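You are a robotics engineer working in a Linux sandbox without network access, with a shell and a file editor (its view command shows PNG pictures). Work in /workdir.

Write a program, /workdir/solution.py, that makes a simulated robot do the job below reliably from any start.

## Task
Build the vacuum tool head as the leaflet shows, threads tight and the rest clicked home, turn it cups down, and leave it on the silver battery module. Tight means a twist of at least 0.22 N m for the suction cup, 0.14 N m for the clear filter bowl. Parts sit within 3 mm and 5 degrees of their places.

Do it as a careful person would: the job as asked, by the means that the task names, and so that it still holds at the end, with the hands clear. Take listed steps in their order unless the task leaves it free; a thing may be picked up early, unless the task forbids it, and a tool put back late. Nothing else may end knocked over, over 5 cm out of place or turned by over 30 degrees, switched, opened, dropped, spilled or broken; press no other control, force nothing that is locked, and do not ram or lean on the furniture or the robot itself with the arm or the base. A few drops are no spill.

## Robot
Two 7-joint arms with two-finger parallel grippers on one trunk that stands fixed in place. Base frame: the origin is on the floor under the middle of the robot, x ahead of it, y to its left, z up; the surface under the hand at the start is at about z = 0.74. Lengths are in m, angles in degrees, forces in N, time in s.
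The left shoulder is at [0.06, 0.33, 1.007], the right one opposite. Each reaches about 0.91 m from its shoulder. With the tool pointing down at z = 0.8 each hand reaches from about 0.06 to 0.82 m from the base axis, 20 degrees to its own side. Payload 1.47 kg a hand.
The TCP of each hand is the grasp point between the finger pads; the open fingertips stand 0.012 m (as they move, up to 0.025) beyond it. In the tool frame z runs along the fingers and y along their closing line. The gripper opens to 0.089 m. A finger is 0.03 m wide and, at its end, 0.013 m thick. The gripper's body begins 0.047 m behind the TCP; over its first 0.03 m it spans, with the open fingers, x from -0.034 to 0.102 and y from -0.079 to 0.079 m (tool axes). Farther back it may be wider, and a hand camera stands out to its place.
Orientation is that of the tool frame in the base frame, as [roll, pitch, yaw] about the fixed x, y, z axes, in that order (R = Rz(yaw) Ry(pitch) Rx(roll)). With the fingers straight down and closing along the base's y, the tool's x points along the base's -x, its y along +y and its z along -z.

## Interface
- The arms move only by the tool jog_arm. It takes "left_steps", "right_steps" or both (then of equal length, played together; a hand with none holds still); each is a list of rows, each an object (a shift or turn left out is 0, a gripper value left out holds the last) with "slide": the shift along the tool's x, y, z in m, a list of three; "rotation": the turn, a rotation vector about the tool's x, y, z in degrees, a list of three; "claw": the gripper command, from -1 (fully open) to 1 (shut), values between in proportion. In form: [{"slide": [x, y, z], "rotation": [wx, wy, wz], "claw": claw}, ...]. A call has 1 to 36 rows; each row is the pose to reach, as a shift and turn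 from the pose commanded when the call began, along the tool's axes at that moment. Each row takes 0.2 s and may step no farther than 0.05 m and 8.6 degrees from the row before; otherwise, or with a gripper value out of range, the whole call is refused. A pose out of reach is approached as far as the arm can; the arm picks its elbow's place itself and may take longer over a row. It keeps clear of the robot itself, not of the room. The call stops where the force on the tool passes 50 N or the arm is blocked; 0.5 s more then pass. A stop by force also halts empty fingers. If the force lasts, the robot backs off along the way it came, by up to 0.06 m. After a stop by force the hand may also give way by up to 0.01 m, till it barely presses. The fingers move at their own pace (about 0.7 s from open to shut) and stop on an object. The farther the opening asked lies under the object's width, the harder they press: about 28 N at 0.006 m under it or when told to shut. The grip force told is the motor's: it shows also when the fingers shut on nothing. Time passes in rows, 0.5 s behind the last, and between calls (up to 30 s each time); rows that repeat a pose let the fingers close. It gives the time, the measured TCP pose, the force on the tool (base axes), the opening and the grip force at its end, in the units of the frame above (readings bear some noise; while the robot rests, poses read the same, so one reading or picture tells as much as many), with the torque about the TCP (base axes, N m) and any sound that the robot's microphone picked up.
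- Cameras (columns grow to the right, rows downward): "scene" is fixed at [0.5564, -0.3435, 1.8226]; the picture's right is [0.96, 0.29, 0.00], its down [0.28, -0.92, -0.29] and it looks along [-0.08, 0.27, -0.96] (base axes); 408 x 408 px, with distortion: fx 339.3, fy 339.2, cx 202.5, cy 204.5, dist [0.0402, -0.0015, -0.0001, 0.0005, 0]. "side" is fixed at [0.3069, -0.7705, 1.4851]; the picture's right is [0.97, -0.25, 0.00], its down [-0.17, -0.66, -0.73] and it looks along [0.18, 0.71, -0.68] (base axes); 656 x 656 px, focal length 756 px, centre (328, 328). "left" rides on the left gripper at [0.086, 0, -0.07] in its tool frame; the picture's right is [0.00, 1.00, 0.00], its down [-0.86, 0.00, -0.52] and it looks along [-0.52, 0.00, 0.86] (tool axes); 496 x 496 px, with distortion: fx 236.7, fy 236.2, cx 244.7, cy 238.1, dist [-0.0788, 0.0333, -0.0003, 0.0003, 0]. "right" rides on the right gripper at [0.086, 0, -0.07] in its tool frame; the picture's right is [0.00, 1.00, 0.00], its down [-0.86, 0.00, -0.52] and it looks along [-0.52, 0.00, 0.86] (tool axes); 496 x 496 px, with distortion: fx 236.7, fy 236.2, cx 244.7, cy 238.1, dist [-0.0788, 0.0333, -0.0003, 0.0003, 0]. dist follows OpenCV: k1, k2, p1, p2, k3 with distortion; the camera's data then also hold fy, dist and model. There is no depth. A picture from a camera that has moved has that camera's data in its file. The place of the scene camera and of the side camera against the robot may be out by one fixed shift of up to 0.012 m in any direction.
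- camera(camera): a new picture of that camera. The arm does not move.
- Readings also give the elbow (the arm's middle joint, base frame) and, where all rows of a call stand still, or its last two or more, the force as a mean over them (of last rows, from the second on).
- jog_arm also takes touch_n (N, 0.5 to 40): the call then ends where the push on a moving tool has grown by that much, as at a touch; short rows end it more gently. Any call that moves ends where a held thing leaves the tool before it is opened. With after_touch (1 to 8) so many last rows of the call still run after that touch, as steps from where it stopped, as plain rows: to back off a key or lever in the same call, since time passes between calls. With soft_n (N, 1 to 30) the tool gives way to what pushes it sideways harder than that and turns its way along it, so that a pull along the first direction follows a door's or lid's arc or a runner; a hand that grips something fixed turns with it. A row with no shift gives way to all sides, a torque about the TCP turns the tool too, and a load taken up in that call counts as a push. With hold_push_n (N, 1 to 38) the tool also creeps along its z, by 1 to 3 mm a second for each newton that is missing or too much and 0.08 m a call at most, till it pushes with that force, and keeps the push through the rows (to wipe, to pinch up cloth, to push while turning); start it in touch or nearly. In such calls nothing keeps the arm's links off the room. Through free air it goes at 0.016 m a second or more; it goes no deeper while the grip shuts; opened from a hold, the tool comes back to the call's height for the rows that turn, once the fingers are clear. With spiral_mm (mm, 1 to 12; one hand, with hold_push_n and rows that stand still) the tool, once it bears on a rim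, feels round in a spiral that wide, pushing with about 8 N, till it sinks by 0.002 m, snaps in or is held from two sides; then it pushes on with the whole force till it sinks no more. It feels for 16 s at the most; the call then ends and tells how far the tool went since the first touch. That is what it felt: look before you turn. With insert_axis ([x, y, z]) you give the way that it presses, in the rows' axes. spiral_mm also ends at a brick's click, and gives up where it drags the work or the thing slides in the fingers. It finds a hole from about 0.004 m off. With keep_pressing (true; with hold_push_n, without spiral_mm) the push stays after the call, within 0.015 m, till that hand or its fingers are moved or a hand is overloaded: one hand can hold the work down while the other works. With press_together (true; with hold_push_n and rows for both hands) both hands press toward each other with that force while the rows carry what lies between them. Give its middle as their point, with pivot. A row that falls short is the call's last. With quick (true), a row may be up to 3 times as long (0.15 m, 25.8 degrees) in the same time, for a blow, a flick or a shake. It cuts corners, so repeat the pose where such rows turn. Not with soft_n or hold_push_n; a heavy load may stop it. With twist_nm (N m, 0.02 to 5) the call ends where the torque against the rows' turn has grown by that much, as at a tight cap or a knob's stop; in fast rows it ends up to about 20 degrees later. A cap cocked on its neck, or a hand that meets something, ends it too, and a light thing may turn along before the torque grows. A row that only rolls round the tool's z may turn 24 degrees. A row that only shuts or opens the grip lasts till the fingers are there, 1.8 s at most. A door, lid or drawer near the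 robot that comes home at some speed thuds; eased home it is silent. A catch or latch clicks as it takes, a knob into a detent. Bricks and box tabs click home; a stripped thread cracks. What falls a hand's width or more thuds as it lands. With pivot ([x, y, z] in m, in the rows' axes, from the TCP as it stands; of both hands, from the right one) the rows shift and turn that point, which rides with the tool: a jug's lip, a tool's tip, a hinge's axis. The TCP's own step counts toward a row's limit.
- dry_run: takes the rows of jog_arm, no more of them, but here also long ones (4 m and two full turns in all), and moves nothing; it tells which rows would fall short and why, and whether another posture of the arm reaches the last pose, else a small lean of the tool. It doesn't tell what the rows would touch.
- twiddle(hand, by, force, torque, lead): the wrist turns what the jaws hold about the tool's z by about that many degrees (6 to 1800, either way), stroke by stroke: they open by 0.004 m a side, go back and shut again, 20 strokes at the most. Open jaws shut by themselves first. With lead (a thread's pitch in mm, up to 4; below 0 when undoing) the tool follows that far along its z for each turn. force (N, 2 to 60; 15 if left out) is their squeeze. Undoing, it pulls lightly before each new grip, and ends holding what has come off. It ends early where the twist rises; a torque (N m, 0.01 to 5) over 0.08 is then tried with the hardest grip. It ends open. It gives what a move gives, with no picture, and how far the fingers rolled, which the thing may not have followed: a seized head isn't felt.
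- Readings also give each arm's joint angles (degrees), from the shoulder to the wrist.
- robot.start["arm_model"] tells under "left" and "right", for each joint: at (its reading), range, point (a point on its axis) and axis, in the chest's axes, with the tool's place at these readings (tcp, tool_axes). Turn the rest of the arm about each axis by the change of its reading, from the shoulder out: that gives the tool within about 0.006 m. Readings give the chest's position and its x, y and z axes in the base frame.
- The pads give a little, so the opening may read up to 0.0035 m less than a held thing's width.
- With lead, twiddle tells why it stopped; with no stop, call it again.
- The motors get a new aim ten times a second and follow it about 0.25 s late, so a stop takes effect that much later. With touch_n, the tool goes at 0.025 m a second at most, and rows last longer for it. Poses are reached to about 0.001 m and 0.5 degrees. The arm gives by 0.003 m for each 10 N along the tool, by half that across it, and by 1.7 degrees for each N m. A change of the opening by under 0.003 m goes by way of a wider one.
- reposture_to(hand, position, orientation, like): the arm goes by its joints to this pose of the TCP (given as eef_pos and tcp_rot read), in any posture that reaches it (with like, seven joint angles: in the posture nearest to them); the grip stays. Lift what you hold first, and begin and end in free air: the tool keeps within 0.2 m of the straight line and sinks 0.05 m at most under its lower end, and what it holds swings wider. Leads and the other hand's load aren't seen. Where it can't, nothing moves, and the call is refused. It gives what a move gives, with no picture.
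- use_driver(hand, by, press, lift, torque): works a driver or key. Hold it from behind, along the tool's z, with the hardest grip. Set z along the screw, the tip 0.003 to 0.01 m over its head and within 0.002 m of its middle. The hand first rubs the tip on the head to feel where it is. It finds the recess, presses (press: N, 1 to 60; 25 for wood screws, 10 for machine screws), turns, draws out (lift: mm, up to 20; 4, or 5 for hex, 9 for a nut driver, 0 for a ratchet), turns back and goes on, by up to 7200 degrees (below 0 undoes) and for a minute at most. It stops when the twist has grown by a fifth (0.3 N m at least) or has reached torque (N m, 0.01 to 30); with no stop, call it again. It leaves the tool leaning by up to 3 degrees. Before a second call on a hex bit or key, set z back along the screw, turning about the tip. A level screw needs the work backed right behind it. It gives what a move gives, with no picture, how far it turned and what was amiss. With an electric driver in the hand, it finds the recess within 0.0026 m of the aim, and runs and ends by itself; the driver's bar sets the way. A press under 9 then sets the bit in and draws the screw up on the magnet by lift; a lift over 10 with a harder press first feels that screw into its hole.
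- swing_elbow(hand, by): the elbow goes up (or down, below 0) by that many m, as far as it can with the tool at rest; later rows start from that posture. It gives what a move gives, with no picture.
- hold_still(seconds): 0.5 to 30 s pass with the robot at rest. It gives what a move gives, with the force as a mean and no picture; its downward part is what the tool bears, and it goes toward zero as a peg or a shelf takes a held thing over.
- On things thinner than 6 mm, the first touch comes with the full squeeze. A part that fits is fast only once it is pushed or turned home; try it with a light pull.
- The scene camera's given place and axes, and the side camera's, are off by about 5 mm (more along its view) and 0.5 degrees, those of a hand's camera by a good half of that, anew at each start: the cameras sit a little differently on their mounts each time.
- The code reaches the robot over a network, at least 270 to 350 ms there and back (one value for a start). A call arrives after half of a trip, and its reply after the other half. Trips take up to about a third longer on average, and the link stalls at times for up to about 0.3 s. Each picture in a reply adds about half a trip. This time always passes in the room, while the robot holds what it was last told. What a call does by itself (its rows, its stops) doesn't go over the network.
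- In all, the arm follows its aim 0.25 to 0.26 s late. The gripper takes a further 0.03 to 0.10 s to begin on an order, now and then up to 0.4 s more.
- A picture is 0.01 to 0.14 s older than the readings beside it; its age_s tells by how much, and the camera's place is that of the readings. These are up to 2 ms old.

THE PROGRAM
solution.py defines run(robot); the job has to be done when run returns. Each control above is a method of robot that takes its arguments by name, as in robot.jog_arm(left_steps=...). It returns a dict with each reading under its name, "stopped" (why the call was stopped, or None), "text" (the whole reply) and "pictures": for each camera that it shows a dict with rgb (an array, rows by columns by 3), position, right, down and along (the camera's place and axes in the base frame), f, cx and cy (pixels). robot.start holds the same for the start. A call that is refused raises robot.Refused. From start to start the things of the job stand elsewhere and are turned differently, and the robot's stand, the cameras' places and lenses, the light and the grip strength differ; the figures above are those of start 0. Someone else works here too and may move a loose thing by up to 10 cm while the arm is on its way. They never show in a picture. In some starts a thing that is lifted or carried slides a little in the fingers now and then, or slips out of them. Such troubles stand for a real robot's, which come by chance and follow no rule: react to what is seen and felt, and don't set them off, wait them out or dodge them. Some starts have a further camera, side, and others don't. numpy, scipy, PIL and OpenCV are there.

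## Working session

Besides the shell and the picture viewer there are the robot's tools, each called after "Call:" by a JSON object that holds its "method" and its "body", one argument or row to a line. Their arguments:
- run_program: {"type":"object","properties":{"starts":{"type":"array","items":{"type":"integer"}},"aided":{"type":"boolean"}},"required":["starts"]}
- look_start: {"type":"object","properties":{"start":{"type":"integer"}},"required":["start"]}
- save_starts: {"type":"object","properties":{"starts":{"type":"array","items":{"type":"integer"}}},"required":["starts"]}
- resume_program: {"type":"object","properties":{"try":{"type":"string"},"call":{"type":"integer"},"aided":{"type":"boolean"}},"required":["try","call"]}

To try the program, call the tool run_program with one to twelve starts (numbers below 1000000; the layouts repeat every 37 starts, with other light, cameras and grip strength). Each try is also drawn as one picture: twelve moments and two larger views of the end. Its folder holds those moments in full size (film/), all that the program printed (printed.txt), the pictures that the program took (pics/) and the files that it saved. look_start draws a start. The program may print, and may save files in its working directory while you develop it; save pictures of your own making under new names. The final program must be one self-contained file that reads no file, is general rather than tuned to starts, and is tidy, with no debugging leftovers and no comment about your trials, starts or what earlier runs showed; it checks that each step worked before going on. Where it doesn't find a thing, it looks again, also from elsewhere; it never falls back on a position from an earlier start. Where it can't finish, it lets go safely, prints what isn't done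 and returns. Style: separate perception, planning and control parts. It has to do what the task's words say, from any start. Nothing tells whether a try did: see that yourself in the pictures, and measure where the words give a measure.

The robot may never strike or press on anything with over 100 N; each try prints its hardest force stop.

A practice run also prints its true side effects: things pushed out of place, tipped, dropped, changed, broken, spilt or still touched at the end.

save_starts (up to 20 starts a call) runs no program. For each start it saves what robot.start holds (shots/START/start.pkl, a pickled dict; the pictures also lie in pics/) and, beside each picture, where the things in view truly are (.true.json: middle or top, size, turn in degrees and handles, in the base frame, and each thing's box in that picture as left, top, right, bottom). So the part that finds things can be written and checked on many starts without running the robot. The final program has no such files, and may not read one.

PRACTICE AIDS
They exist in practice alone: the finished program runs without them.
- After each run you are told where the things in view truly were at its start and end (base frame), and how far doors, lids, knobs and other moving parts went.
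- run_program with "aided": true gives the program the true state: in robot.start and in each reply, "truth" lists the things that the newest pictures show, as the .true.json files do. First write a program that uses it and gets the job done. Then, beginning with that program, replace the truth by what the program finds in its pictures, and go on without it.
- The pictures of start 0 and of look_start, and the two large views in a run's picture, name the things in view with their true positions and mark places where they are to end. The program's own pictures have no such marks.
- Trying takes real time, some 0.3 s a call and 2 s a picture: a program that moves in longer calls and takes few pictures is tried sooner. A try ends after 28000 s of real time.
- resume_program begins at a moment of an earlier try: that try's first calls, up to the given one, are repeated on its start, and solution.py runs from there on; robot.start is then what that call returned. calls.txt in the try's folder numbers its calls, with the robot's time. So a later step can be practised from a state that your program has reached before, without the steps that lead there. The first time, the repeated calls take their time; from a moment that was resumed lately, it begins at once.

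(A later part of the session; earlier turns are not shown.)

```bash
cd /workdir && cat src/d_planning.py
```

```text
# ======================================================================================
# Planning
# ======================================================================================

ARM_LENGTH, WRIST_LENGTH, WRIST_OFFSET, FOREARM_RADIUS = 0.649, 0.247, 0.076, 0.06
SWINGS = np.arange(-150, 151, 10)   # how far the camera may turn from pointing away from the shoulder
TRAVEL_Z = BENCH_Z + 0.17
HOVER = 0.05
SLIDE = 0.02                                # how far a part may slide down in the fingers
CARRY_Z = BENCH_Z + 0.045 + SLIDE           # the underside of a carried part stays over any other loose part
HANDOVER_Z, LOOKOUT_Z = BENCH_Z + 0.25, BENCH_Z + 0.31
PICK_PLAY, RELEASE_PLAY = 0.016, 0.012      # how much wider than a part the fingers open
TIGHT_PLAY, BRUSH = 0.006, 0.003            # in a tight spot they open less, and may brush past things
BRUSHING_COST = 5                           # what a grasp costs at least if they do
PAD_INSET = 0.008                           # from the fingertips to where the pads should bear
ASIDE = 0.009                               # how far from the middle of the pads a part can still be held


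# -------------------------------------------------------------------- reach and room

def spare_reach(shoulder, pose):
    """How much farther the arm could stretch at this tool pose."""
    axis, outward = pose.R[:, 2], pose.p - shoulder
    wrist = pose.p - WRIST_LENGTH * axis - WRIST_OFFSET * unit(outward - axis * (outward @ axis))
    return ARM_LENGTH - float(np.linalg.norm(wrist - shoulder))


def overhead(pose):
    return pose.shifted(UP * max(TRAVEL_Z - pose.p[2], 0))


def at_height(pose, z):
    return Pose((*pose.p[:2], z), pose.R)


def backed_off(pose, distance):
    return pose @ Pose(-UP * distance)


def plumb(pose):
    """The tool pose turned by the shortest way till the fingers point down."""
    axis = pose.R[:, 2]
    return pose.varied(np.r_[0, 0, 0, unit(np.cross(axis, -UP)) * np.radians(tilt_of(pose))])


def tilt_of(pose):
    return float(np.degrees(np.arccos(np.clip(-pose.R[2, 2], -1, 1))))


def in_reach(shoulder, pose, spare=0.01):
    """Whether the arm reaches the pose and the travelling height over it, without folding up."""
    return (min(spare_reach(shoulder, pose), spare_reach(shoulder, overhead(pose))) > spare
            and apart(pose.p - WRIST_LENGTH * pose.R[:, 2], shoulder) > 0.19)


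def drawn_in(shoulder, pose):
    """The pose, drawn toward the shoulder as far as the arm needs."""
    return pose.shifted(unit((shoulder - pose.p) * [1, 1, 0]) * 1.1 * max(0.005 - spare_reach(shoulder, pose), 0))


@lru_cache
def hand_points(opening):
    solids = gripper_solids(opening)
    return np.concatenate([solid.filled(0.007 if index < 4 else 0.016) for index, solid in enumerate(solids)])


def forearm_points(shoulder, tool):
    """Points inside the wrist and the near half of the forearm, which bulge along the wrist's hinge."""
    axis = tool.R[:, 2]
    along = unit(tool.p - WRIST_LENGTH * axis - shoulder - UP * 0.2)
    hinge = unit(np.cross(along, axis))
    wrist = tool.p - WRIST_LENGTH * axis - WRIST_OFFSET * np.cross(axis, hinge)
    return np.array([wrist - along * back + hinge * side for back, side in product((0, 0.07, 0.14), (-0.06, 0, 0.06))])


def gap(points, obstacles, limit):
    """The least distance, up to the limit, between the points and the obstacles."""
    least = limit
    for body in obstacles:
        near = points[((points > body.corners.min(0) - limit) & (points < body.corners.max(0) + limit)).all(1)]
        least = min(least, body.distance(near).min()) if len(near) else least
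    return least


def clearance(hand, tool, opening, obstacles, load=None):
    """The least distance, up to 20 mm, between the obstacles and the arm with its load at this tool pose."""
    points = tool(hand_points(opening))
    points = points if load is None else np.r_[points, load.body.corners]
    forearm = gap(forearm_points(hand.shoulder, tool), obstacles, FOREARM_RADIUS + 0.02) - FOREARM_RADIUS
    return min(points[:, 2].min() - BENCH_Z + 0.01, gap(points, obstacles, 0.02), forearm)


def yaws_at(hand, point):
    return heading(point - hand.shoulder) + SWINGS


def effort(hand, pose, opening, obstacles, least_room=MM):
    """What a tool pose costs: more if it is turned, tilted or tight, and without end if it will not do."""
    swing = abs(hand.swing_of(pose))
    if swing > SWINGS[-1] + 5 or not in_reach(hand.shoulder, pose):
        return np.inf
    room = clearance(hand, pose, opening, obstacles)
    return swing / 400 + tilt_of(pose) / 40 + 1.5 * max(1 - room / 0.012, 0) ** 2 if room > least_room else np.inf


@dataclass
class Approach:
    """A tool pose at which a hand can get at the work."""
    hand: object
    pose: Pose
    cost: float

    def resembles(self, other):
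        change = self.pose.change_to(other.pose)
        return self.hand is other.hand and np.linalg.norm(change[:3]) < 0.02 and np.linalg.norm(change[3:]) < 0.6


def approaches(hand, poses, opening, obstacles, least_room=MM):
    return [Approach(hand, pose, effort(hand, pose, opening, obstacles, least_room)) for pose in poses]


def skimming(route, grip, obstacles):
    """The route lowered till hand and part pass just over the things, so that a part that slips does not fall far."""
    def is_free(tool):
        return clearance(grip.hand, tool, grip.width, obstacles, grip.part_at(tool.shifted(-UP * SLIDE / 2))) > 0.015

    sinks = []
    for pose in route:
        depths = np.arange(grip.part_at(pose).lowest - CARRY_Z, 0, -0.01)
        sinks.append(next((depth for depth in depths if is_free(pose.shifted(-UP * depth))), 0))
    rows_apart = np.abs(np.subtract.outer(range(len(route)), range(len(route))))
    sinks = (sinks + 0.025 * np.maximum(rows_apart - 1, 0)).min(1)
    return [pose.shifted(-UP * sink) for pose, sink in zip(route, sinks)]


def free_spots(bench, obstacles, near, wanted_room):
    """Places on the bench with room around them, the roomy ones near the given point first."""
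    spots = Grid.points(BENCH_Z)[::5, ::5][(bench.bare & (bench.margins > 0.05))[::5, ::5]]
    room = np.min([body.distance(spots + UP * 0.02) for body in obstacles], axis=0)
    cost = np.linalg.norm(spots - near, axis=1) + 4 * np.maximum(wanted_room - np.minimum(room, bench.margin(spots)), 0)
    return [spots[index] for index in np.argsort(cost) if room[index] > 0.035]


def stud_reach(frame, hands):
    """The spare reach of the nearer arm over the frame's farthest stud."""
    poses = [overhead(tool_pose(frame(np.array([x, y, 0]) * MM), 0)) for x, y in STUDS]
    return min(max(spare_reach(hand.shoulder, pose) for hand in hands) for pose in poses)


def handier_place(frame, hands, bench, obstacles):
    """The nearest pose that the frame can be slid to where all studs are well in reach; None if there is none."""
    underside = frame(PLATE.filled(0.01))
    shifts = [np.array([x, y, 0]) * 0.01 for x, y in product(range(-12, 1), range(-12, 13))]
    for shift in sorted(shifts, key=np.linalg.norm):
        swept = np.concatenate([underside + shift * share for share in (0.33, 0.67, 1)])
        if (stud_reach(frame.shifted(shift), hands) > 0.04 and bench.margin(underside + shift).min() > 0.01
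                and min(body.distance(swept).min() for body in obstacles) > 0.02):
            return frame.shifted(shift)
    return None


def handover_point(bench):
    """A point in front of the robot that is well over the bench."""
    points = np.array([(x, 0.05, HANDOVER_Z) for x in np.arange(0.42, 0.59, 0.02)])
    return points[np.minimum(bench.margin(points), 0.2).argmax()]


# -------------------------------------------------------------------- picking

@dataclass
class Pick(Approach):
    """A grasp of a part that is so wide there. The footing is the plane that it will be put down on."""
    opening: float
    part: Part
    width: float
    footing: Pose


def fingers_around(hand, poses, width, obstacles):
    """What it costs to get the fingers around something at these poses, and their opening for it."""
    for surcharge, (play, room) in enumerate(((PICK_PLAY, MM), (TIGHT_PLAY, MM), (TIGHT_PLAY, -BRUSH))):
        cost = max(effort(hand, pose, width + play, obstacles, room) for pose in poses)
        if cost < np.inf:
            break
    return cost + 2 * surcharge, width + play


def grasp_pose(kind, foot, yaw, tilt=0.0):
    """The tool pose that holds an upright part, its lowest finger corner staying over the part's foot."""
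    cos, sin = np.cos(np.radians(tilt)), abs(np.sin(np.radians(tilt)))
    height = foot[2] + PAD_INSET * cos + max(kind.grip, 0.004 + FINGER_HALF_WIDTH * sin)
    pads = tool_pose((foot[0], foot[1], height), yaw, tilt)
    return pads.shifted(-pads.R[:, 2] * (fingertip(kind.width) - PAD_INSET))


def upright_picks(part, hand, obstacles, tilt=0, aside=0.0):
    """Grasps of a standing part, with the hand tilted or the part that far from the middle of the pads."""
    kind, foot = part.kind, part.pose.p
    for yaw in yaws_at(hand, foot):
        pose = grasp_pose(kind, foot + turn("z", yaw)[:, 0] * aside, yaw, tilt)
        cost, opening = fingers_around(hand, [pose], kind.width, obstacles)
        cost += apart(hand.pose.p, foot) + 100 * abs(aside)
        yield Pick(hand, pose, cost, opening, part, kind.width, Pose(foot, turn("z", yaw)))


def fitting_picks(part, hand, obstacles):
    """Grasps from straight above with room for the fingers, by which a part can be fitted."""
    return (pick for pick in upright_picks(part, hand, obstacles) if pick.cost < BRUSHING_COST)


def relay_picks(part, hand, obstacles):
    """Grasps for moving a standing part to a better place."""
    for tilt, aside in [*product((0, 15, 25, 35, 45), [0]), *product((0, 25), (-ASIDE, ASIDE))]:
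        yield from upright_picks(part, hand, obstacles, tilt, aside)


def fallen_pick(part, hand, obstacles, axes, up, aside=0.0):
    """The grasp with these tool axes, for putting the part down with the direction up turned upward."""
    kind, (across, closing, along) = part.kind, axes.T
    waist = part.pose(UP * kind.height * 0.75) if kind is CUP and not part.inverted else part.middle
    span = (part.body.corners - waist) @ closing
    waist, width = waist + closing * (span.max() + span.min()) / 2, round(np.ptp(span), 3)
    tips = waist + along * PAD_INSET + np.cross(closing, UP) * aside
    foot = (part.body.corners @ up).min()
    for direction, floor in ((UP, max(part.ground.level + 0.002, waist[2] - 0.012)), (up, foot + 0.002)):
        lowest = tips @ direction - FINGER_HALF_WIDTH * abs(across @ direction)
        tips = tips + direction * max(floor - lowest, 0)
    pose = Pose(tips - along * fingertip(width), axes)
    footing = Pose(part.middle + up * (foot - part.middle @ up), np.c_[np.cross(up, closing), -closing, up])
    cost, opening = fingers_around(hand, [pose, pose.shifted(UP * 0.012)], width, obstacles)
    return Pick(hand, pose, cost + abs(aside) * 40 + apart(hand.shoulder, waist), opening, part, width, footing)


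def righting_picks(part, hand, obstacles):
    """Grasps that lean so far over a lying part that the hand can stand it up; one that is
    upside down they turn onto its side."""
    axis = part.pose.R[:, 2]
    for yaw in yaws_at(hand, part.middle)[::3] if part.inverted else [heading(-axis)]:
        up = -turn("z", yaw)[:, 0] if part.inverted else axis
        axes = tool_pose(part.middle, yaw, min(15 + np.degrees(np.arccos(up[2])) / 2, 65)).R
        pick = fallen_pick(part, hand, obstacles, axes, up)
        if abs(hand.swing_of(pick.pose)) < 70 and pick.cost < 3:
            yield pick


def shifting_picks(part, hand, obstacles):
    """Grasps for moving a fallen part, as it lies, to a better place: across its axis or by its ends."""
    axis = part.pose.R[:, 2]
    yaws = heading(axis) + np.arange(0, 360, 90 if abs(axis[2]) < 0.35 else 180)
    for yaw, tilt, aside in product(yaws_at(hand, part.middle)[::2] if part.inverted else yaws,
                                    (-20, 0, 20, 40), (-ASIDE, 0, ASIDE)):
        yield fallen_pick(part, hand, obstacles, tool_pose(part.middle, yaw, tilt).R, UP, aside)


@dataclass
class Nudge(Approach):
    """The open hand with one finger behind a part, and the shift that pushes the part on."""
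    opening: float
    shove: np.ndarray


def nudges(part, hand, obstacles):
    """Ways to push a lying part out of a tight spot, about along its axis, with the edge of one finger."""
    travels = np.linspace(0, 0.048, 4)
    for skew, yaw, forward in product(range(-40, 41, 10), heading(part.pose.R[:, 2]) + np.array([0, 180]), (-1, 1)):
        along, across, _ = forward * turn("z", yaw + skew).T
        length = np.ptp(part.body.corners @ along)
        squeeze = part.kind.radius - gap(part.middle + np.outer(travels + 0.01, along), obstacles, part.kind.radius)
        behind = part.middle - along * (length / 2 + FINGER_HALF_WIDTH + 0.003) - UP * 0.004
        for opening, side, offset in product((0.05, FULL_OPENING), (-1, 1), (-0.008, -0.004, 0, 0.004, 0.008)):
            tips = behind + across * (offset + side * (opening + FINGER_THICKNESS) / 2)
            pose = tool_pose(tips + UP * fingertip(opening), yaw + skew)
            cost = abs(skew) / 40 + 50 * abs(offset) + 100 * squeeze
            for travel in travels:
                cost += cost < np.inf and effort(hand, pose.shifted(along * travel), opening, obstacles) / len(travels)
            yield Nudge(hand, pose, cost, opening, along * travels[-1])


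# -------------------------------------------------------------------- turning

def longest_arc(free):
    """The longest run of SWINGS that are free, as (highest, lowest); tightening goes from the first to the second."""
    best, first = (0, 0), None
    for swing, is_free in zip(SWINGS, free):
        first = (swing if first is None else first) if is_free else None
        if is_free and swing - first > best[0] - best[1]:
            best = (swing, first)
    return best


def turning_poses(hand, part, obstacles):
    """The hand's poses around the part at each of the SWINGS, and which of them are free."""
    poses = [grasp_pose(part.kind, part.pose.p, yaw) for yaw in yaws_at(hand, part.pose.p)]
    free = [clearance(hand, pose, part.kind.width + RELEASE_PLAY, obstacles) > 0.003 for pose in poses]
    return poses, np.array(free) & in_reach(hand.shoulder, poses[0], 0.002)


@dataclass
class Stroke(Approach):
    """A hand at the start of its arc around a part."""
    arc: tuple


def stroke(hand, part, free):
    """The longest stroke through the free swings; the shorter it is, the more it costs."""
    arc = longest_arc(free)
    pose = grasp_pose(part.kind, part.pose.p, heading(part.pose.p - hand.shoulder) + arc[0])
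    return Stroke(hand, pose, -min(arc[0] - arc[1], 170) / 100 if arc[0] - arc[1] >= 40 else np.inf, arc)


def lone_strokes(part, hands, obstacles):
    for hand in hands:
        way = stroke(hand, part, turning_poses(hand, part, obstacles)[1])
        way.cost += 2 * apart(hand.pose.p, part.pose.p)
        yield way


def arms_apart(one, pose, other, other_pose):
    """The least horizontal distance between the lines from two wrists to their shoulders."""
    shares = np.linspace(0, 1, 20)[:, None]
    a, b = (((tool.p - WRIST_LENGTH * tool.R[:, 2]) * (1 - shares) + hand.shoulder * shares)[:, :2]
            for hand, tool in ((one, pose), (other, other_pose)))
    return np.linalg.norm(a[:, None] - b, axis=2).min()


@dataclass
class Hold(Approach):
    """A hand on a part of the frame, and the stroke that this leaves to the other hand."""
    stroke: Stroke


def holds(part, anchors, hands, obstacles):
    """The ways to hold one of the anchors while the other hand turns the part."""
    for turner, holder in (hands, hands[::-1]):
        poses, free = turning_poses(turner, part, obstacles)
        swept = np.concatenate([pose(hand_points(part.kind.width + RELEASE_PLAY)[::3]) for pose in poses])
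        for anchor, tilt, swing in product(anchors if free.any() else (), (0, 25, 40, 55), range(-90, 91, 30)):
            opening = anchor.kind.width + PICK_PLAY
            pose = grasp_pose(anchor.kind, anchor.pose.p, heading(anchor.pose.p - holder.shoulder) + swing, tilt)
            between = arms_apart(turner, poses[0], holder, pose)
            possible = between > 0.15 and in_reach(holder.shoulder, pose, 0.015)
            room = clearance(holder, pose, opening, obstacles) if possible else 0
            if room > 0.004:
                between_hands = Body(gripper_solids(opening), pose).distance(swept).reshape(len(poses), -1).min(1)
                turning = stroke(turner, part, free & (between_hands > 0.03))
                cost = turning.cost - 4 * min(between, 0.25) - 50 * min(room, 0.007) + abs(swing) / 400 + tilt / 200
                yield Hold(holder, pose, cost, turning)


# -------------------------------------------------------------------- handling the head

STAND_OFF = 0.12    # from how far the hand looks at a handle


@dataclass(eq=False)
class Handle:
    """A place where the fingers can hold the head."""
    tool: Pose          # in the frame's coordinates
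    width: float
    opening: float
    slack: float        # how far short of that pose the fingertips may meet the head
    stance: Pose        # the frame's pose on the footing that the head is put down on
    name = "tool head"


def edge_handle(side):
    """A long edge of a head that lies on its side. It is put down leaning so far that it settles on its rails."""
    return Handle(Pose((-0.024, side * 0.048, 0.013), turn("x", side * 90)), 0.027, 0.052, 0.008,
                  Pose(UP * 0.0325, turn("x", side * 45)))


BY_FLANGE = Handle(Pose(R=turn("z", 90)), FLANGE.width, 0.066, 0.016, Pose(UP * HEAD_HEIGHT) @ TURNED_OVER)
BY_BOWL = Handle(grasp_pose(BOWL, np.array([-26, 0, PLATE_TOP]) * MM, 90), BOWL.width, 0.04, 0.004, Pose())
HANDLES = (BY_FLANGE, BY_BOWL, edge_handle(1), edge_handle(-1))


@dataclass
class HeadPick(Approach):
    handle: Handle


def handle_effort(hand, pose, handle, obstacles):
    """What it costs to go in to a handle along the tool's axis, or out from it."""
    if tilt_of(pose) > 65:
        return np.inf
    return max(effort(hand, backed_off(pose, back), handle.opening, obstacles) for back in (0, STAND_OFF))


def head_picks(frame, hands, obstacles):
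    for hand, handle, spin in product(hands, HANDLES, (Pose(), HALF_TURN)):
        pose = frame @ handle.tool @ spin
        detour = handle is not BY_FLANGE or hand.name != "right"
        yield HeadPick(hand, pose, handle_effort(hand, pose, handle, obstacles) + detour, handle)


def head_rests(grip, hands, bench, obstacles):
    """The ways to put the held head down on a roomy place of the bench that both hands reach."""
    near = np.r_[handover_point(bench)[:2], BENCH_Z]
    spots = [spot for spot in free_spots(bench, obstacles, near, 0.17)
             if all(in_reach(hand.shoulder, tool_pose((*spot[:2], HANDOVER_Z), 0), 0.025) for hand in hands)]
    for spot in spots[:30:2]:
        for yaw in yaws_at(grip.hand, spot)[::3]:
            pose = grip.tool_at(spot, yaw)
            plate = (pose @ grip.held)(PLATE.filled(0.02))
            if gap(plate, obstacles, 0.03) > 0.02 and bench.margin(plate).min() > 0.02:
                cost = handle_effort(grip.hand, pose, grip.kind, obstacles) + 3 * apart(spot, near)
                yield Approach(grip.hand, pose, cost - 10 * min(bench.margin(plate).min(), gap(plate, obstacles, 0.08)))
```

```bash
cd /workdir && cat src/b_models.py; sed -n 660,850p runs/032_start192/trace.txt | cut -c1-220 | head -120
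```

```text
# ======================================================================================
# What the things look like
# ======================================================================================

OTHER, BENCH, BLACK, GREY, WHITE, METAL, RED, ORANGE, YELLOW, BLUE, UNSEEN = range(11)


@dataclass(eq=False)
class Kind:
    """A kind of part, standing on z = 0 the way it goes onto the turned-over frame."""
    name: str
    colour: int         # the colour that it is found by
    solids: list
    height: float
    width: float        # where the fingers hold it
    grip: float         # height of the fingertips over its foot when it is held
    clicks: bool = False
    torque: float = 0   # the least twist of a tight thread; 0 if it is not screwed
    pitch: float = 0
    leans: tuple = (90, 180)    # how far from upright it can come to rest when it has fallen
    reversible: bool = False    # whether it fits either way up

    @property
    def radius(self):
        return max(max(solid.r0, solid.r1) for solid in self.solids)


def bore(z, radius):
    """The mouth of a bore in an end face."""
    return Round(z - 0.01, z + 0.01, radius, rims=(1,))


FILTER = Kind("white filter", WHITE, [Round(0, 23.3, 9.2, colours=(WHITE, GREY)), bore(0, 4.4), bore(23.3, 4.4)],
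              0.024, 0.018, 0.006, leans=(90,), reversible=True)
BOWL = Kind("clear filter bowl", BLUE,
            [Round(0, 8, 16.8, colours=(BLUE,)), Round(8, 36.6, 16.3, colours=(BLUE,), rims=(1,)), bore(0, 14)],
            0.038, 0.032, 0.014, torque=0.14, pitch=1.5 * MM)
EJECTOR = Kind("yellow ejector", YELLOW,
               [Round(0, 24.6, 9.5, colours=(YELLOW,)), Round(24.6, 34.2, 3.7)],
               0.035, 0.019, 0.008, clicks=True, leans=(90,))
SILENCER = Kind("black silencer", BLACK, [Round(0, 22.3, 8.85, colours=(BLACK,)), bore(0, 4.4)],
                0.024, 0.018, 0.006, clicks=True)
SENSOR = Kind("orange tipped sensor", ORANGE,
              [Round(0, 22.2, 7.8, rims=(0,)), Round(22.2, 34.9, 7.8, colours=(ORANGE,))],
              0.036, 0.016, 0.016, clicks=True)
SPACER = Kind("red spacer", RED, [Round(0, 39.6, 9.8, colours=(RED,)), bore(0, 5.2), bore(39.6, 5.2)],
              0.040, 0.020, 0.016, leans=(90,), reversible=True)
CUP = Kind("suction cup", BLACK,
           [Round(0, 13, 12.1, rims=(0,)), Round(13, 18, 13.7, 18.2, colours=(BLACK,), rims=(1,)),
            Round(18, 23.3, 18.2, 16.8, colours=(BLACK,), rims=()),
            Round(23.3, 35.6, 16.8, 20, colours=(BLACK,), rims=(1,))],
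           0.036, 0.040, 0.014, torque=0.22, pitch=1.25 * MM, leans=(73, 83, 180))
KINDS = (CUP, BOWL, SPACER, EJECTOR, SENSOR, FILTER, SILENCER)
FLANGE = Kind("flange", ORANGE, [Round(0, 20, 21.3, colours=(ORANGE,))], 0.02, 0.044, 0.004)

# The frame lies turned over: z = 0 is the bench and x runs from the filter's end to the ejector's.
PLATE_TOP = 27
HEAD_HEIGHT = 0.103
STUDS = [(x, y) for x in (-82, 82) for y in (-34, 34)]
RINGS = [(9, -37), (9, 37)]
PLATE = Block((-99.5, -48.4, 23), (99.5, 48.4, 26.4), outlined=True)
RAILS = [Block((-72, side * 24, 0), (72, side * 46, 23)) for side in (-1, 1)]
SOCKETS = [Round(26.4, 37, 11.3, at=at) for at in RINGS]
FITTINGS = [Round(26.4, 32.1, 11.3, at=(-26, 0)), Round(32.1, 46.5, 3.7, at=(-26, 0)),
            Round(26.4, 37.8, 4.8, at=(36, 0)), *SOCKETS, *(Round(26.4, 74.6, 3.8, at=at) for at in STUDS)]
FRAME = [PLATE, *RAILS, *FITTINGS]

# The head's top side, cups down: z = 0 is the top of the rails, with the flange between them.
HEAD_TOP = [Block((-99.5, -48.4, -26.4), (99.5, 48.4, -23), outlined=True), Round(-23, -3, 21.3, rims=(1,))]
TURNED_OVER, HALF_TURN = Pose(R=turn("x", 180)), Pose(R=turn("z", 180))

# Points of the finished head that show a telling colour: the colours, how much each point counts, and the points.
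HEAD_MARKS = [((RED,), 1.5, [(x, y, z) for x, y in STUDS for z in (34, 47, 60)]),
              ((BLACK,), 1.0, [(x, y, z) for x, y in STUDS for z in (86, 98)]),
              ((ORANGE,), 2.0, [(x, y, 4) for x, y in ((12, 0), (-12, 0), (0, 12), (0, -12))]),
              ((BLUE,), 1.0, [(-26, 0, 38), (-26, 0, 56), *product((-55, -35, 35, 55), (-8, 8), [13])]),
              ((YELLOW,), 1.0, [(36, 0, 34), (36, 0, 46)]),
              ((GREY, WHITE), 0.6, [*product((-92, 92), (-15, 15), [25]), *product((-55, 0, 55), (-38, 38), [25])])]

MODULE_HEIGHT = 0.097
MODULE = [Block((-124.3, -74.7, 0), (124.3, 74.7, 95.8), outlined=True),
          Block((-139.2, -73.8, 0), (139.2, 73.8, 93), outlined=True), Block((-158, -92, 0), (158, 92, 30))]


@dataclass(eq=False)
class Seat:
    """A place on the frame. Heights of the part's foot, in millimetres: mouth is where it meets what
    it goes onto, home is where it ends, and a screwed part first comes to rest higher by its thread."""
    kind: Kind
    at: tuple
    mouth: float
    home: float
    thread: float = 0
    height: float = None    # where its part is now; None while the seat is empty
    tight: bool = False
    misfit: bool = False    # whether a part has failed to go in

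    def point(self, height):
        return np.array([*self.at, height]) * MM


def leaflet_seats():
    """The seats in the leaflet's order."""
    return ([Seat(FILTER, (-26, 0), 48, 34), Seat(BOWL, (-26, 0), 58, PLATE_TOP, thread=4.6),
             Seat(EJECTOR, (36, 0), 39, PLATE_TOP), Seat(SILENCER, (36, 0), 62, 53)]
            + [Seat(SENSOR, at, 38, PLATE_TOP) for at in RINGS] + [Seat(SPACER, at, 76, PLATE_TOP) for at in STUDS]
            + [Seat(CUP, at, 76, 67, thread=5) for at in STUDS])


FULL_OPENING = 0.089
FINGER_HALF_WIDTH, FINGER_THICKNESS = 0.015, 0.013


def fingertip(opening):
    """How far the fingertips stand beyond the TCP; they swing on links 55 mm long."""
    return 0.025 - 0.055 + np.sqrt(0.055 ** 2 - (opening / 2 - 0.0085) ** 2)


def gripper_solids(opening):
    """Fingers and links, then palm, wrist and camera, in the tool frame."""
    gap, tip = opening / 2 / MM, fingertip(opening) / MM
    solids = []
    for side in (-1, 1):
        solids += [Block((-15.5, side * gap, tip - 42), (15.5, side * (gap + 13), tip)),
                   Block((-15.5, side * gap, -50), (15.5, side * (gap + 27), tip - 36))]
    span = max(gap + 35, 58)
    return solids + [Block((-20, -span, -90), (20, span, -47)), Block((-36, -48, -170), (36, 48, -47)),
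                     Block((-78, -25, -170), (-36, 25, -100)), Block((64, -24, -100), (110, 24, -47)),
                     Block((-48, -48, -300), (48, 48, -170))]


   # found suction cup [336.96 314.1  758.  ] 0.90 [0. 0. 1.]
   # found orange tipped sensor [419.93 182.67 758.  ] 0.90 [0. 0. 1.]
   # found red spacer [516.2  180.73 760.01] 0.87 [0. 0. 1.]
   # found orange tipped sensor [322.05  98.79 758.  ] 0.87 [0. 0. 1.]
   # found red spacer [424.89 230.92 760.01] 0.84 [0. 0. 1.]
   # found red spacer [544.71 416.22 760.01] 0.82 [0. 0. 1.]
   # found red spacer [561.38 -43.84 760.01] 0.79 [0. 0. 1.]
448 l jog_arm choose>unwind>move  t=1169 p[ 451.2  409.5 1012.2] r[-179.7, -0.2, 98.3] F[ 0.3  0.6 -0.9] T[-0.01, -0.01, 0.0] o88.6 g0  
449 l jog_arm choose>unwind>move  t=1171 p[ 460.4  550.9 1048.2] r[180.0, 0.0, 117.2] F[-0.6  0.2 -0.1] T[0.0, 0.0, 0.01] o88.6 g0  
450 l reposture_to choose>unwind>reposture  t=1174 p[ 329.6  480.1 1049.6] r[-179.8, 0.2, 30.1] F[ 0.  -0.2 -0.4] T[0.01, 0.01, -0.02] o88.6 g0  
   # TAKE black silencer left [476.16 -62.74 740.01] yaw 217 z [ 0.  0. -1.] cost 1.55
451 l jog_arm take>sight>travel  t=1179 p[436.   84.8 951.5] r[-179.6, 0.1, -96.1] F[ 0.4 -0.3 -1.1] T[0.02, 0.01, 0.03] o33.8 g0  
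452 l jog_arm take>sight>travel  t=1181 p[476.8 -61.5 908.3] r[180.0, -0.3, -143.4] F[0.3 0.1 1.3] T[0.05, 0.02, 0.01] o33.8 g0  
453 l jog_arm sight>travel>move {'touch_n': 6} t=1185 p[476.3 -63.3 819. ] r[-179.9, 0.2, -143.3] F[ 0.2 -0.5  0.4] T[-0.01, 0.0, 0.02] o33.8 g0  
454 l camera take>sight>look 
   # seen [ 0.05 -1.14] 0.67
455 l jog_arm taking>take>descend {'touch_n': 5} t=1189 p[476.4 -64.7 791.6] r[180.0, 0.2, -143.3] F[-0.2  0.6  0.7] T[0.06, 0.03, -0.02] o34.2 g1  stopped in row 10 (left hand): the force on the tool changed by as muc
   # SETBACK the fingers of the left hand met something
   # frame [0.439, 0.043, 0.778] y-84.0 t0 [0.74, 0.816]
456 l jog_arm withdraw>rise>move  t=1191 p[476.2 -62.9 909.2] r[180.0, 0.1, -143.4] F[ 0.3 -0.1  0.3] T[-0.05, 0.04, 0.02] o33.5 g0  
457 l jog_arm wide_views>park>travel  t=1195 p[ 369.7  332.7 1013.2] r[179.9, -0.1, -17.4] F[ 0.3 -0.9  0.1] T[-0.01, 0.01, -0.02] o33.5 g0  
458 l jog_arm wide_views>park>travel  t=1198 p[ 329.6  478.  1050. ] r[-179.8, 0.2, 30.2] F[ 0.9 -0.3  0.3] T[0.02, 0.03, 0.01] o33.5 g0  
459 r jog_arm look_again>wide_views>travel  t=1200 p[ 470.5 -331.5 1049.2] r[-180.0, -24.9, 0.1] F[ 0.4 -0.1  0.2] T[0.02, -0.01, 0.01] o88.7 g0  
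460 r camera look_again>wide_views>look 
461 r jog_arm look_again>wide_views>travel  t=1204 p[ 598.9 -100.5 1050.2] r[179.8, -24.6, 22.8] F[ 1.2 -0.3  0. ] T[0.04, 0.01, 0.01] o88.7 g0  
462 r camera look_again>wide_views>look 
463 r jog_arm wide_views>park>travel  t=1209 p[ 332.1 -477.  1049.2] r[180.0, 0.0, -29.8] F[-0.8 -0.5  0.1] T[0.02, -0.02, 0.02] o88.7 g0  
464 l jog_arm look_again>wide_views>travel  t=1212 p[ 470.8  331.8 1050.1] r[179.9, -24.8, 0.1] F[-0.4  0.5  0.1] T[-0.01, 0.01, 0.02] o88.8 g0  
465 l camera look_again>wide_views>look 
466 l jog_arm look_again>wide_views>travel  t=1215 p[ 660.7  263.2 1055.1] r[-180.0, -25.0, -7.0] F[ 0.  -0.3 -0.2] T[0.0, -0.01, 0.01] o88.8 g0  
467 l jog_arm wide_views>travel>move  t=1216 p[ 659.   258.6 1048.8] r[180.0, -25.0, -6.5] F[-0.9  0.7  0.3] T[0.02, -0.03, 0.02] o88.8 g0  
468 l camera look_again>wide_views>look 
469 l jog_arm look_again>wide_views>travel  t=1220 p[ 548.1   66.9 1048.6] r[-180.0, -25.0, -28.0] F[-0.2  0.3  0.2] T[0.02, 0.02, 0.02] o88.8 g0  
470 l camera look_again>wide_views>look 
   # find frame 0.90 (array([440.39,  42.86, 740.  ]), -84.17710453506143, np.float64(0.9999999999999999))
471 l jog_arm inspect>views_around>travel  t=1225 p[455.9  65.4 909. ] r[-180.0, 0.0, -122.2] F[ 0.6  0.5 -0.3] T[0.01, -0.02, -0.02] o88.8 g0  
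472 l camera inspect>views_around>look 
473 l jog_arm inspect>views_around>travel  t=1229 p[421.6  56.1 910.6] r[179.8, -24.9, -36.9] F[ 0.6 -0.1 -0.1] T[0.01, 0.01, 0.0] o88.8 g0  
474 l camera inspect>views_around>look 
475 l jog_arm inspect>views_around>travel  t=1234 p[423.8  25.8 908.9] r[179.9, -0.1, 48.0] F[ 0.3 -0.3  0.6] T[0.02, 0.01, 0.0] o88.8 g0  
476 l camera inspect>views_around>look 
   # find frame 0.88 (array([440.16,  42.56, 740.  ]), -84.14688500219636, np.float64(1.0))
   # sits yellow ejector [ 0.13  0.02 26.54] [27] 0.84 478
   # sits clear filter bowl [-0.   -0.01 26.77] [27] 0.80 671
   # sits white filter [-0.  0. 34.] [34] 0.00 0
   # found suction cup [557.52  87.81 758.  ] 1.00 [0. 0. 1.]
   # found suction cup [462.67 378.92 758.  ] 1.00 [0. 0. 1.]
   # found suction cup [487.55 243.64 758.  ] 0.99 [0. 0. 1.]
   # found black silencer [476.24 -62.81 752.01] 0.97 [0. 0. 1.]
   # found suction cup [337.28 314.2  758.  ] 0.90 [0. 0. 1.]
   # found orange tipped sensor [419.71 182.36 758.  ] 0.85 [0. 0. 1.]
   # found red spacer [424.95 231.28 760.01] 0.84 [0. 0. 1.]
   # found red spacer [561.81 -44.03 760.01] 0.83 [0. 0. 1.]
   # found red spacer [516.26 180.71 760.01] 0.77 [0. 0. 1.]
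   # found red spacer [545.17 416.36 760.01] 0.76 [0. 0. 1.]
   # found orange tipped sensor [321.7   98.82 758.  ] 0.71 [0. 0. 1.]
   # TAKE black silencer left [476.24 -62.81 740.01] yaw 77 z [ 0.  0. -1.] cost 1.60
477 l jog_arm take>sight>travel  t=1260 p[474.6 -63.6 907.9] r[179.6, -0.1, 77.0] F[-0.1 -0.2  0.3] T[0.05, 0.03, 0.0] o33.8 g0  
478 l jog_arm sight>travel>move {'touch_n': 6} t=1264 p[478.  -60.8 822.7] r[-179.8, -0.2, 76.5] F[-0.8  0.5  0.3] T[0.02, -0.01, -0.01] o33.8 g0  
479 l camera take>sight>look 
   # seen [-0.38 -0.6 ] 0.00
480 l jog_arm travel>rise>move  t=1267 p[478.6 -60.3 910.9] r[-179.9, -0.1, 76.6] F[ 0.4 -0.3 -1. ] T[-0.01, 0.04, 0.0] o33.8 g0  
481 l jog_arm sight>views_around>travel  t=1272 p[485.4 -50.2 909.1] r[-180.0, -0.2, -49.6] F[-0.7  0.5 -0.8] T[-0.02, 0.01, 0.01] o88.9 g0  
482 l jog_arm sight>views_around>travel  t=1274 p[492.1 -43.7 911.4] r[179.8, -0.2, -128.6] F[0.6 0.8 0.2] T[0.01, -0.02, 0.0] o88.9 g0  
483 l camera sight>views_around>look 
484 l jog_arm sight>views_around>travel  t=1279 p[457.8 -46.2 909.7] r[-179.9, -24.9, -43.5] F[ 0.  -0.9  0.3] T[0.0, -0.03, 0.0] o88.9 g0  
485 l camera sight>views_around>look 
486 l jog_arm sight>views_around>travel  t=1283 p[456.7 -79.9 909.4] r[179.9, 0.2, 41.9] F[-0.1 -0.3 -0.2] T[0.03, 0.0, 0.02] o88.9 g0  
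487 l camera sight>views_around>look 
   # examined black silencer [476.43 -63.7  752.01] [0. 0. 1.] [(0.86, 118), (0.71, 59)]
488 l jog_arm take>sight>travel  t=1291 p[474.6 -62.4 910.3] r[-179.9, 0.1, 76.9] F[0.3 0.6 0.2] T[-0.02, 0.01, 0.01] o33.6 g0  
489 l jog_arm sight>travel>move {'touch_n': 6} t=1295 p[477.1 -61.1 820.9] r[-179.9, 0.1, 76.8] F[-0.4  0.4  0.1] T[0.01, 0.0, 0.03] o33.6 g0  
490 l jog_arm taking>take>descend {'touch_n': 5} t=1298 p[476.7 -64.6 791.5] r[179.9, 0.0, 76.4] F[-0.6  0.  -0.1] T[-0.03, 0.01, 0.0] o33.6 g0  stopped in row 10 (left hand): the force on the tool changed by as muc
   # SETBACK the fingers of the left hand met something
   # frame [0.439, 0.043, 0.778] y-84.0 t0 [0.74, 0.816]
491 l jog_arm withdraw>rise>move  t=1301 p[477.3 -63.6 909.1] r[179.8, 0.0, 76.5] F[ 0.3 -1.1  0.2] T[0.0, 0.0, -0.01] o33.6 g0  
492 l jog_arm wide_views>park>travel  t=1305 p[ 357.4  370.8 1022.4] r[-180.0, -0.2, 39.3] F[ 0.1 -0.5 -0.1] T[0.04, 0.01, 0.01] o33.6 g0  
493 l jog_arm wide_views>park>travel  t=1307 p[ 329.1  480.7 1049.4] r[179.6, 0.0, 30.0] F[-1.  -0.6 -0.5] T[-0.02, 0.01, 0.0] o33.6 g0  
494 r jog_arm look_again>wide_views>travel  t=1311 p[ 658.8 -359.2 1050.6] r[-179.9, -25.0, -2.9] F[ 0.3 -0.6  0.3] T[-0.01, 0.0, -0.02] o88.7 g0  
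495 r camera look_again>wide_views>look 
496 r jog_arm look_again>wide_views>travel  t=1314 p[ 698.9  -81.2 1049.3] r[-179.9, -30.1, 21.4] F[ 0.2 -0.6  0.5] T[-0.02, 0.0, 0.01] o88.7 g0  
497 r camera look_again>wide_views>look 
498 r jog_arm look_again>wide_views>travel  t=1319 p[ 350.8 -101.3 1050.7] r[180.0, 0.1, 38.4] F[-0.7  0.1  0.9] T[0.0, -0.01, -0.01] o88.7 g0  
499 r camera look_again>wide_views>look 
500 r jog_arm wide_views>park>travel  t=1323 p[ 329.5 -479.8 1049.1] r[-179.7, 0.1, -30.2] F[-0.1 -0.2  0. ] T[-0.02, 0.0, -0.02] o88.7 g0  
501 l jog_arm look_again>wide_views>travel  t=1326 p[ 340.8  200.8 1050. ] r[-179.9, 0.3, -25.0] F[ 0.3 -0.7  0.5] T[-0.02, -0.03, 0.01] o88.4 g0  
502 l camera look_again>wide_views>look 
503 l jog_arm look_again>wide_views>travel  t=1331 p[ 551.6  499.  1050.4] r[-179.8, -24.9, 18.9] F[-0.2  1.1 -0.3] T[0.01, 0.0, 0.01] o88.4 g0  
504 l camera look_again>wide_views>look 
505 l jog_arm look_again>wide_views>travel  t=1336 p[ 699.6  120.2 1049.2] r[179.8, -30.0, -18.0] F[ 1.3 -1.  -0.7] T[0.0, 0.04, 0.0] o88.4 g0  
506 l camera look_again>wide_views>look 
   # find frame 0.91 (array([440.04,  43.21, 740.  ]), -83.93799244841239, np.float64(1.0))
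507 l jog_arm inspect>views_around>travel  t=1342 p[468.9  66.4 920. ] r[179.9, -1.7, -115.6] F[ 0.  -0.1 -0.2] T[0.0, 0.03, -0.02] o88.4 g0  
508 l jog_arm inspect>views_around>travel  t=1343 p[453.8  65.3 909.5] r[179.9, 0.0, -122.4] F[-0.1  0.1  0. ] T[-0.01, 0.0, 0.0] o88.4 g0  
509 l camera inspect>views_around>look 
510 l jog_arm inspect>views_around>travel  t=1347 p[420.5  59.  908.5] r[179.9, -25.0, -36.9] F[-0.2  0.4  0.6] T[0.01, -0.01, 0.03] o88.4 g0  
511 l camera inspect>views_around>look 
512 l jog_arm inspect>views_around>travel  t=1351 p[425.   24.4 909.7] r[179.7, -0.1, 48.1] F[0.3 0.3 0.2] T[0.03, 0.01, -0.02] o88.4 g0  
513 l camera inspect>views_around>look 
   # find frame 0.89 (array([440.13,  42.52, 740.  ]), -84.09963364124586, np.float64(0.9999999999999999))
   # sits yellow ejector [-0.02  0.03 27.38] [27] 0.88 484
   # sits clear filter bowl [ 0.07  0.1  27.16] [27] 0.78 678
   # sits white filter [ 0.  0. 34.] [34] 0.00 0
   # found suction cup [557.48  88.1  758.  ] 1.00 [0. 0. 1.]
   # found suction cup [462.23 379.01 758.  ] 0.98 [0. 0. 1.]
   # found suction cup [487.11 243.48 758.  ] 0.98 [0. 0. 1.]
   # found black silencer [476.2  -62.58 752.01] 0.92 [0. 0. 1.]
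   # found suction cup [336.96 314.25 758.  ] 0.90 [0. 0. 1.]
   # found orange tipped sensor [419.77 182.78 758.  ] 0.90 [0. 0. 1.]
   # found red spacer [516.01 180.74 760.01] 0.87 [0. 0. 1.]
   # found orange tipped sensor [322.25  98.66 758.  ] 0.86 [0. 0. 1.]
   # found red spacer [424.85 230.97 760.01] 0.85 [0. 0. 1.]
   # found red spacer [561.52 -43.57 760.01] 0.82 [0. 0. 1.]
   # found red spacer [544.87 416.31 760.01] 0.80 [0. 0. 1.]
514 l jog_arm park>unwind>move  t=1371 p[ 449.6  407.3 1009.3] r[-179.9, 0.4, 98.1] F[0.4 0.3 0.5] T[0.02, -0.01, -0.02] o88.4 g0  
515 l jog_arm park>unwind>move  t=1373 p[ 461.8  552.4 1053.4] r[179.8, -0.3, 116.9] F[ 0.8 -0.5 -0.1] T[0.04, 0.01, -0.03] o88.4 g0  
516 l reposture_to park>unwind>reposture  t=1376 p[ 330.4  479.8 1050.2] r[-179.9, 0.0, 30.0] F[-0.2  1.4  0.5] T[-0.01, -0.01, -0.02] o89.0 g0  
   # TAKE black silencer right [476.2  -62.58 740.01] yaw 43 z [ 0.  0. -1.] cost 1.67
517 r jog_arm take>sight>travel  t=1381 p[476.7 -60.9 909.9] r[179.9, 0.0, 42.7] F[ 0.  -0.2  1.2] T[0.01, -0.02, -0.01] o33.7 g0  
518 r jog_arm sight>travel>move {'touch_n': 6} t=1385 p[475.9 -63.  820.6] r[179.9, 0.0, 42.6] F[ 0.2  0.6 -0.7] T[0.0, -0.06, -0.02] o33.7 g0  
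```

```bash
cd /workdir && grep -n 'SETBACK\|DROP\|TAKE\|sits yellow\|sits black\|find frame' runs/032_start191/trace.txt | cut -c1-170 | tail -50
```

```text
427:   # DROP PART orange tipped sensor [689.14 132.33 825.12]
430:   # SETBACK staged
448:   # find frame 0.76 (array([570.86, 120.76, 740.  ]), -138.80911475010276, np.float64(1.0))
459:   # find frame 0.81 (array([571.34, 120.87, 740.  ]), -138.88985858333393, np.float64(0.9999999999999998))
461:   # sits black silencer [ 0.01  0.02 51.56] [53] 0.86 291
462:   # sits yellow ejector [-0.08 -0.16 27.06] [27] 0.46 91
482:   # TAKE orange tipped sensor left [705.77 140.44 747.8 ] yaw -62 z [ 0.  0. -1.] cost 2.36
494:   # SETBACK the left hand did not get there: stopped in row 1 (left hand): the held thing left the tool; the commanded pose is now the measured one
511:   # find frame 0.81 (array([571.13, 120.69, 740.  ]), -138.94938239889595, np.float64(1.0000000000000002))
518:   # find frame 0.80 (array([571.44, 120.84, 740.  ]), -138.91312527011902, np.float64(1.0))
520:   # sits black silencer [-0.09  0.12 51.91] [53] 0.82 291
521:   # sits yellow ejector [ 0.15 -0.34 27.  ] [27] 0.47 83
541:   # TAKE orange tipped sensor left [778.37 249.25 747.8 ] yaw 35 z [ 0.28  0.2  -0.94] cost 1.32
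563:   # TAKE orange tipped sensor left [767.32 255.53 744.81] yaw -1 z [ 0.84 -0.02 -0.54] cost 2.44
587:   # TAKE orange tipped sensor left [725.74 247.58 740.  ] yaw -7 z [ 0.  0. -1.] cost 0.02
608:   # TAKE red spacer left [516.48 304.26 740.01] yaw -3 z [ 0.  0. -1.] cost 0.23
630:   # TAKE red spacer left [707.81 468.22 740.01] yaw 12 z [ 0.  0. -1.] cost 0.29
638:   # DROP PART red spacer [687.35 352.3  805.01]
641:   # SETBACK staged
659:   # find frame 0.74 (array([571.03, 121.26, 740.  ]), -138.524642940732, np.float64(1.0))
670:   # find frame 0.77 (array([571.54, 121.15, 740.  ]), -138.78653868875787, np.float64(1.0))
674:   # sits black silencer [-0.08  0.03 52.  ] [53] 0.76 291
675:   # sits yellow ejector [ 0.04 -0.25 26.28] [27] 0.34 97
685:   # sits yellow ejector [-0.19 -0.18 28.63] [27 27 38] 0.69 162
686:   # TAKE yellow ejector left [544.45  97.43 768.63] yaw -46 z [ 0.  0. -1.] cost 0.18
698:   # SETBACK the yellow ejector is not where it was
712:   # find frame 0.78 (array([571.2 , 121.11, 740.  ]), -138.78456552395988, np.float64(1.0))
719:   # find frame 0.80 (array([571.49, 121.17, 740.  ]), -138.76574211127533, np.float64(1.0))
723:   # sits black silencer [ 0.07  0.04 51.71] [53] 0.86 383
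733:   # sits yellow ejector [-0.15 -0.28 27.94] [27 27 38] 0.69 164
734:   # TAKE yellow ejector left [544.42  97.45 767.94] yaw 124 z [ 0.  0. -1.] cost 0.68
747:   # SETBACK the yellow ejector is not where it was
763:   # find frame 0.72 (array([571.15, 121.04, 740.  ]), -138.4931974099147, np.float64(1.0))
770:   # find frame 0.79 (array([571.61, 121.35, 740.  ]), -138.7229912994941, np.float64(1.0))
774:   # sits black silencer [ 0.06  0.03 51.64] [53] 0.83 383
784:   # sits yellow ejector [-0.03 -0.15 28.93] [27 27 38] 0.65 163
785:   # TAKE yellow ejector left [544.55  97.61 768.93] yaw 4 z [ 0.  0. -1.] cost 0.72
797:   # SETBACK the yellow ejector is not where it was
811:   # find frame 0.77 (array([571.16, 121.14, 740.  ]), -138.75730612920412, np.float64(0.9999999999999999))
818:   # find frame 0.78 (array([571.53, 121.31, 740.  ]), -138.7455348820371, np.float64(1.0))
822:   # sits black silencer [-0.05  0.16 51.8 ] [53] 0.81 382
832:   # sits yellow ejector [-0.12 -0.08 28.63] [27 27 38] 0.68 161
833:   # TAKE yellow ejector left [544.47  97.57 768.63] yaw 264 z [ 0.  0. -1.] cost 0.88
846:   # SETBACK the yellow ejector is not where it was
862:   # find frame 0.75 (array([571.09, 121.13, 740.  ]), -138.54491827307302, np.float64(1.0))
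869:   # find frame 0.81 (array([571.53, 121.25, 740.  ]), -138.73628454087844, np.float64(1.0))
873:   # sits black silencer [-0.02  0.06 51.8 ] [53] 0.82 381
883:   # sits yellow ejector [-0.06 -0.27 28.23] [27 27 38] 0.66 164
884:   # TAKE yellow ejector left [544.47  97.51 768.23] yaw 74 z [ 0.  0. -1.] cost 0.94
897:   # SETBACK the yellow ejector is not where it was
```

```bash
cd /workdir && grep -n 'SETBACK\|DROP\|TAKE\|examined\|SET DOWN\|NUDGE\|down at' runs/032_start193/trace.txt | cut -c1-200 | tail -60
```

```text
80:   # TAKE clear filter bowl left [648.82 238.36 740.01] yaw -9 z [ 0.  0. -1.] cost 0.22
158:   # TAKE yellow ejector left [364.56  27.01 740.  ] yaw -5 z [ 0.  0. -1.] cost 0.23
181:   # TAKE black silencer left [604.06 186.17 740.01] yaw -15 z [ 0.  0. -1.] cost 0.15
189:   # DROP PART black silencer [484.   185.95 837.91]
192:   # SETBACK staged
234:   # TAKE black silencer left [483.33 185.88 767.01] yaw -9 z [ 0.57 -0.09 -0.82] cost 2.10
241:   # SET DOWN [575. 200. 740.] yaw -74 z [ 0.15 -0.55 -0.82] cost 1.02
246:   # down at -0.3
251:   # TAKE black silencer left [573.31 200.39 740.  ] yaw -14 z [ 0.  0. -1.] cost 0.01
259:   # DROP PART black silencer [572.87 203.94 777.81]
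262:   # SETBACK staged
313:   # examined black silencer [543.62 132.37 748.85] [-0.18  0.98  0.  ] [(0.85, 136), (0.85, 130)]
314:   # TAKE black silencer left [545.83 120.58 748.85] yaw -79 z [ 0.  0. -1.] cost 1.92
323:   # SET DOWN [650. 175. 740.] yaw -45 z [-0. -0. -1.] cost 0.08
328:   # down at -0.6
337:   # examined black silencer [650.43 176.7  748.85] [ 0.71 -0.7   0.  ] [(1.0, 160), (0.95, 137)]
338:   # TAKE black silencer left [641.85 185.1  748.85] yaw -44 z [ 0.  0. -1.] cost 0.68
345:   # SET DOWN [650. 175. 740.] yaw 135 z [-0. -0. -1.] cost 0.38
347:   # DROP PART black silencer [652.37 177.1  792.6 ]
350:   # SETBACK staged
400:   # examined black silencer [594.24 218.32 748.85] [-0.89  0.45  0.  ] [(0.99, 204), (0.98, 193)]
401:   # TAKE black silencer left [604.94 212.88 748.85] yaw -27 z [ 0.  0. -1.] cost 0.58
408:   # SET DOWN [650. 175. 740.] yaw -45 z [-0.  0. -1.] cost 0.08
413:   # down at -0.3
422:   # examined black silencer [650.32 174.53 748.85] [-0.7   0.71  0.  ] [(0.99, 164), (0.98, 156)]
423:   # TAKE black silencer left [658.75 165.99 748.85] yaw -45 z [ 0.61 -0.62 -0.5 ] cost 2.19
431:   # SET DOWN [650. 175. 740.] yaw 45 z [-0.35 -0.35 -0.87] cost 0.88
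437:   # down at 2.7
447:   # examined black silencer [650.27 173.62 750.3 ] [ 0.  0. -1.] [(1.0, 288), (1.0, 154)]
448:   # TAKE black silencer left [650.27 173.62 762.3 ] yaw -45 z [ 0.61 -0.61 -0.5 ] cost 2.21
456:   # SET DOWN [575. 525. 740.] yaw -9 z [-0.49  0.08 -0.87] cost 0.82
461:   # down at 0.3
471:   # examined black silencer [577.86 520.6  748.85] [ 0.99 -0.16  0.  ] [(0.98, 149), (0.97, 147)]
472:   # TAKE black silencer left [566.01 522.49 748.85] yaw -9 z [ 0.  0. -1.] cost 0.63
479:   # SET DOWN [575. 525. 740.] yaw 141 z [ 0.  0. -1.] cost 0.32
485:   # down at -0.2
495:   # examined black silencer [573.9  525.01 748.85] [-0.77  0.64  0.  ] [(0.98, 161), (0.98, 157)]
496:   # TAKE black silencer left [583.16 517.38 748.85] yaw -39 z [ 0.67 -0.55 -0.5 ] cost 2.20
504:   # SET DOWN [575. 525. 740.] yaw -9 z [-0.49  0.08 -0.87] cost 0.83
509:   # down at 1.6
518:   # examined black silencer [576.3  525.46 750.3 ] [ 0.  0. -1.] [(1.0, 281), (1.0, 167)]
519:   # TAKE black silencer left [576.3  525.46 762.3 ] yaw -9 z [ 0.85 -0.14 -0.5 ] cost 2.13
527:   # SET DOWN [575. 525. 740.] yaw -9 z [-0.5   0.08 -0.86] cost 0.83
532:   # down at 0.2
535:   # SETBACK the black silencer does not stay upright
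583:   # examined black silencer [577.53 523.17 748.85] [ 0.99 -0.14  0.  ] [(0.97, 147), (0.93, 128)]
584:   # TAKE black silencer left [565.65 524.86 748.85] yaw 82 z [ 0.  0. -1.] cost 0.71
589:   # SETBACK the black silencer is not where it was
641:   # examined black silencer [580.46 600.61 748.85] [-0.45  0.89  0.  ] [(1.0, 157), (0.96, 139)]
642:   # TAKE black silencer left [585.82 589.87 748.85] yaw 27 z [ 0.  0. -1.] cost 0.59
649:   # SET DOWN [700. 525. 740.] yaw 77 z [ 0. -0. -1.] cost 0.15
654:   # down at -0.5
664:   # examined black silencer [701.08 525.13 748.85] [-0.98  0.19  0.  ] [(0.96, 144), (0.91, 118)]
665:   # TAKE black silencer left [712.86 522.83 748.85] yaw -11 z [ 0.85 -0.17 -0.5 ] cost 2.24
673:   # SET DOWN [700. 525. 740.] yaw 107 z [ 0.15 -0.48 -0.87] cost 0.97
679:   # down at 0.5
689:   # examined black silencer [699.11 524.36 752.01] [0. 0. 1.] [(1.0, 239), (0.98, 175)]
690:   # TAKE black silencer left [699.11 524.36 740.01] yaw 17 z [ 0.  0. -1.] cost 0.02
698:   # DROP PART black silencer [628.95 430.26 803.31]
701:   # SETBACK staged
```

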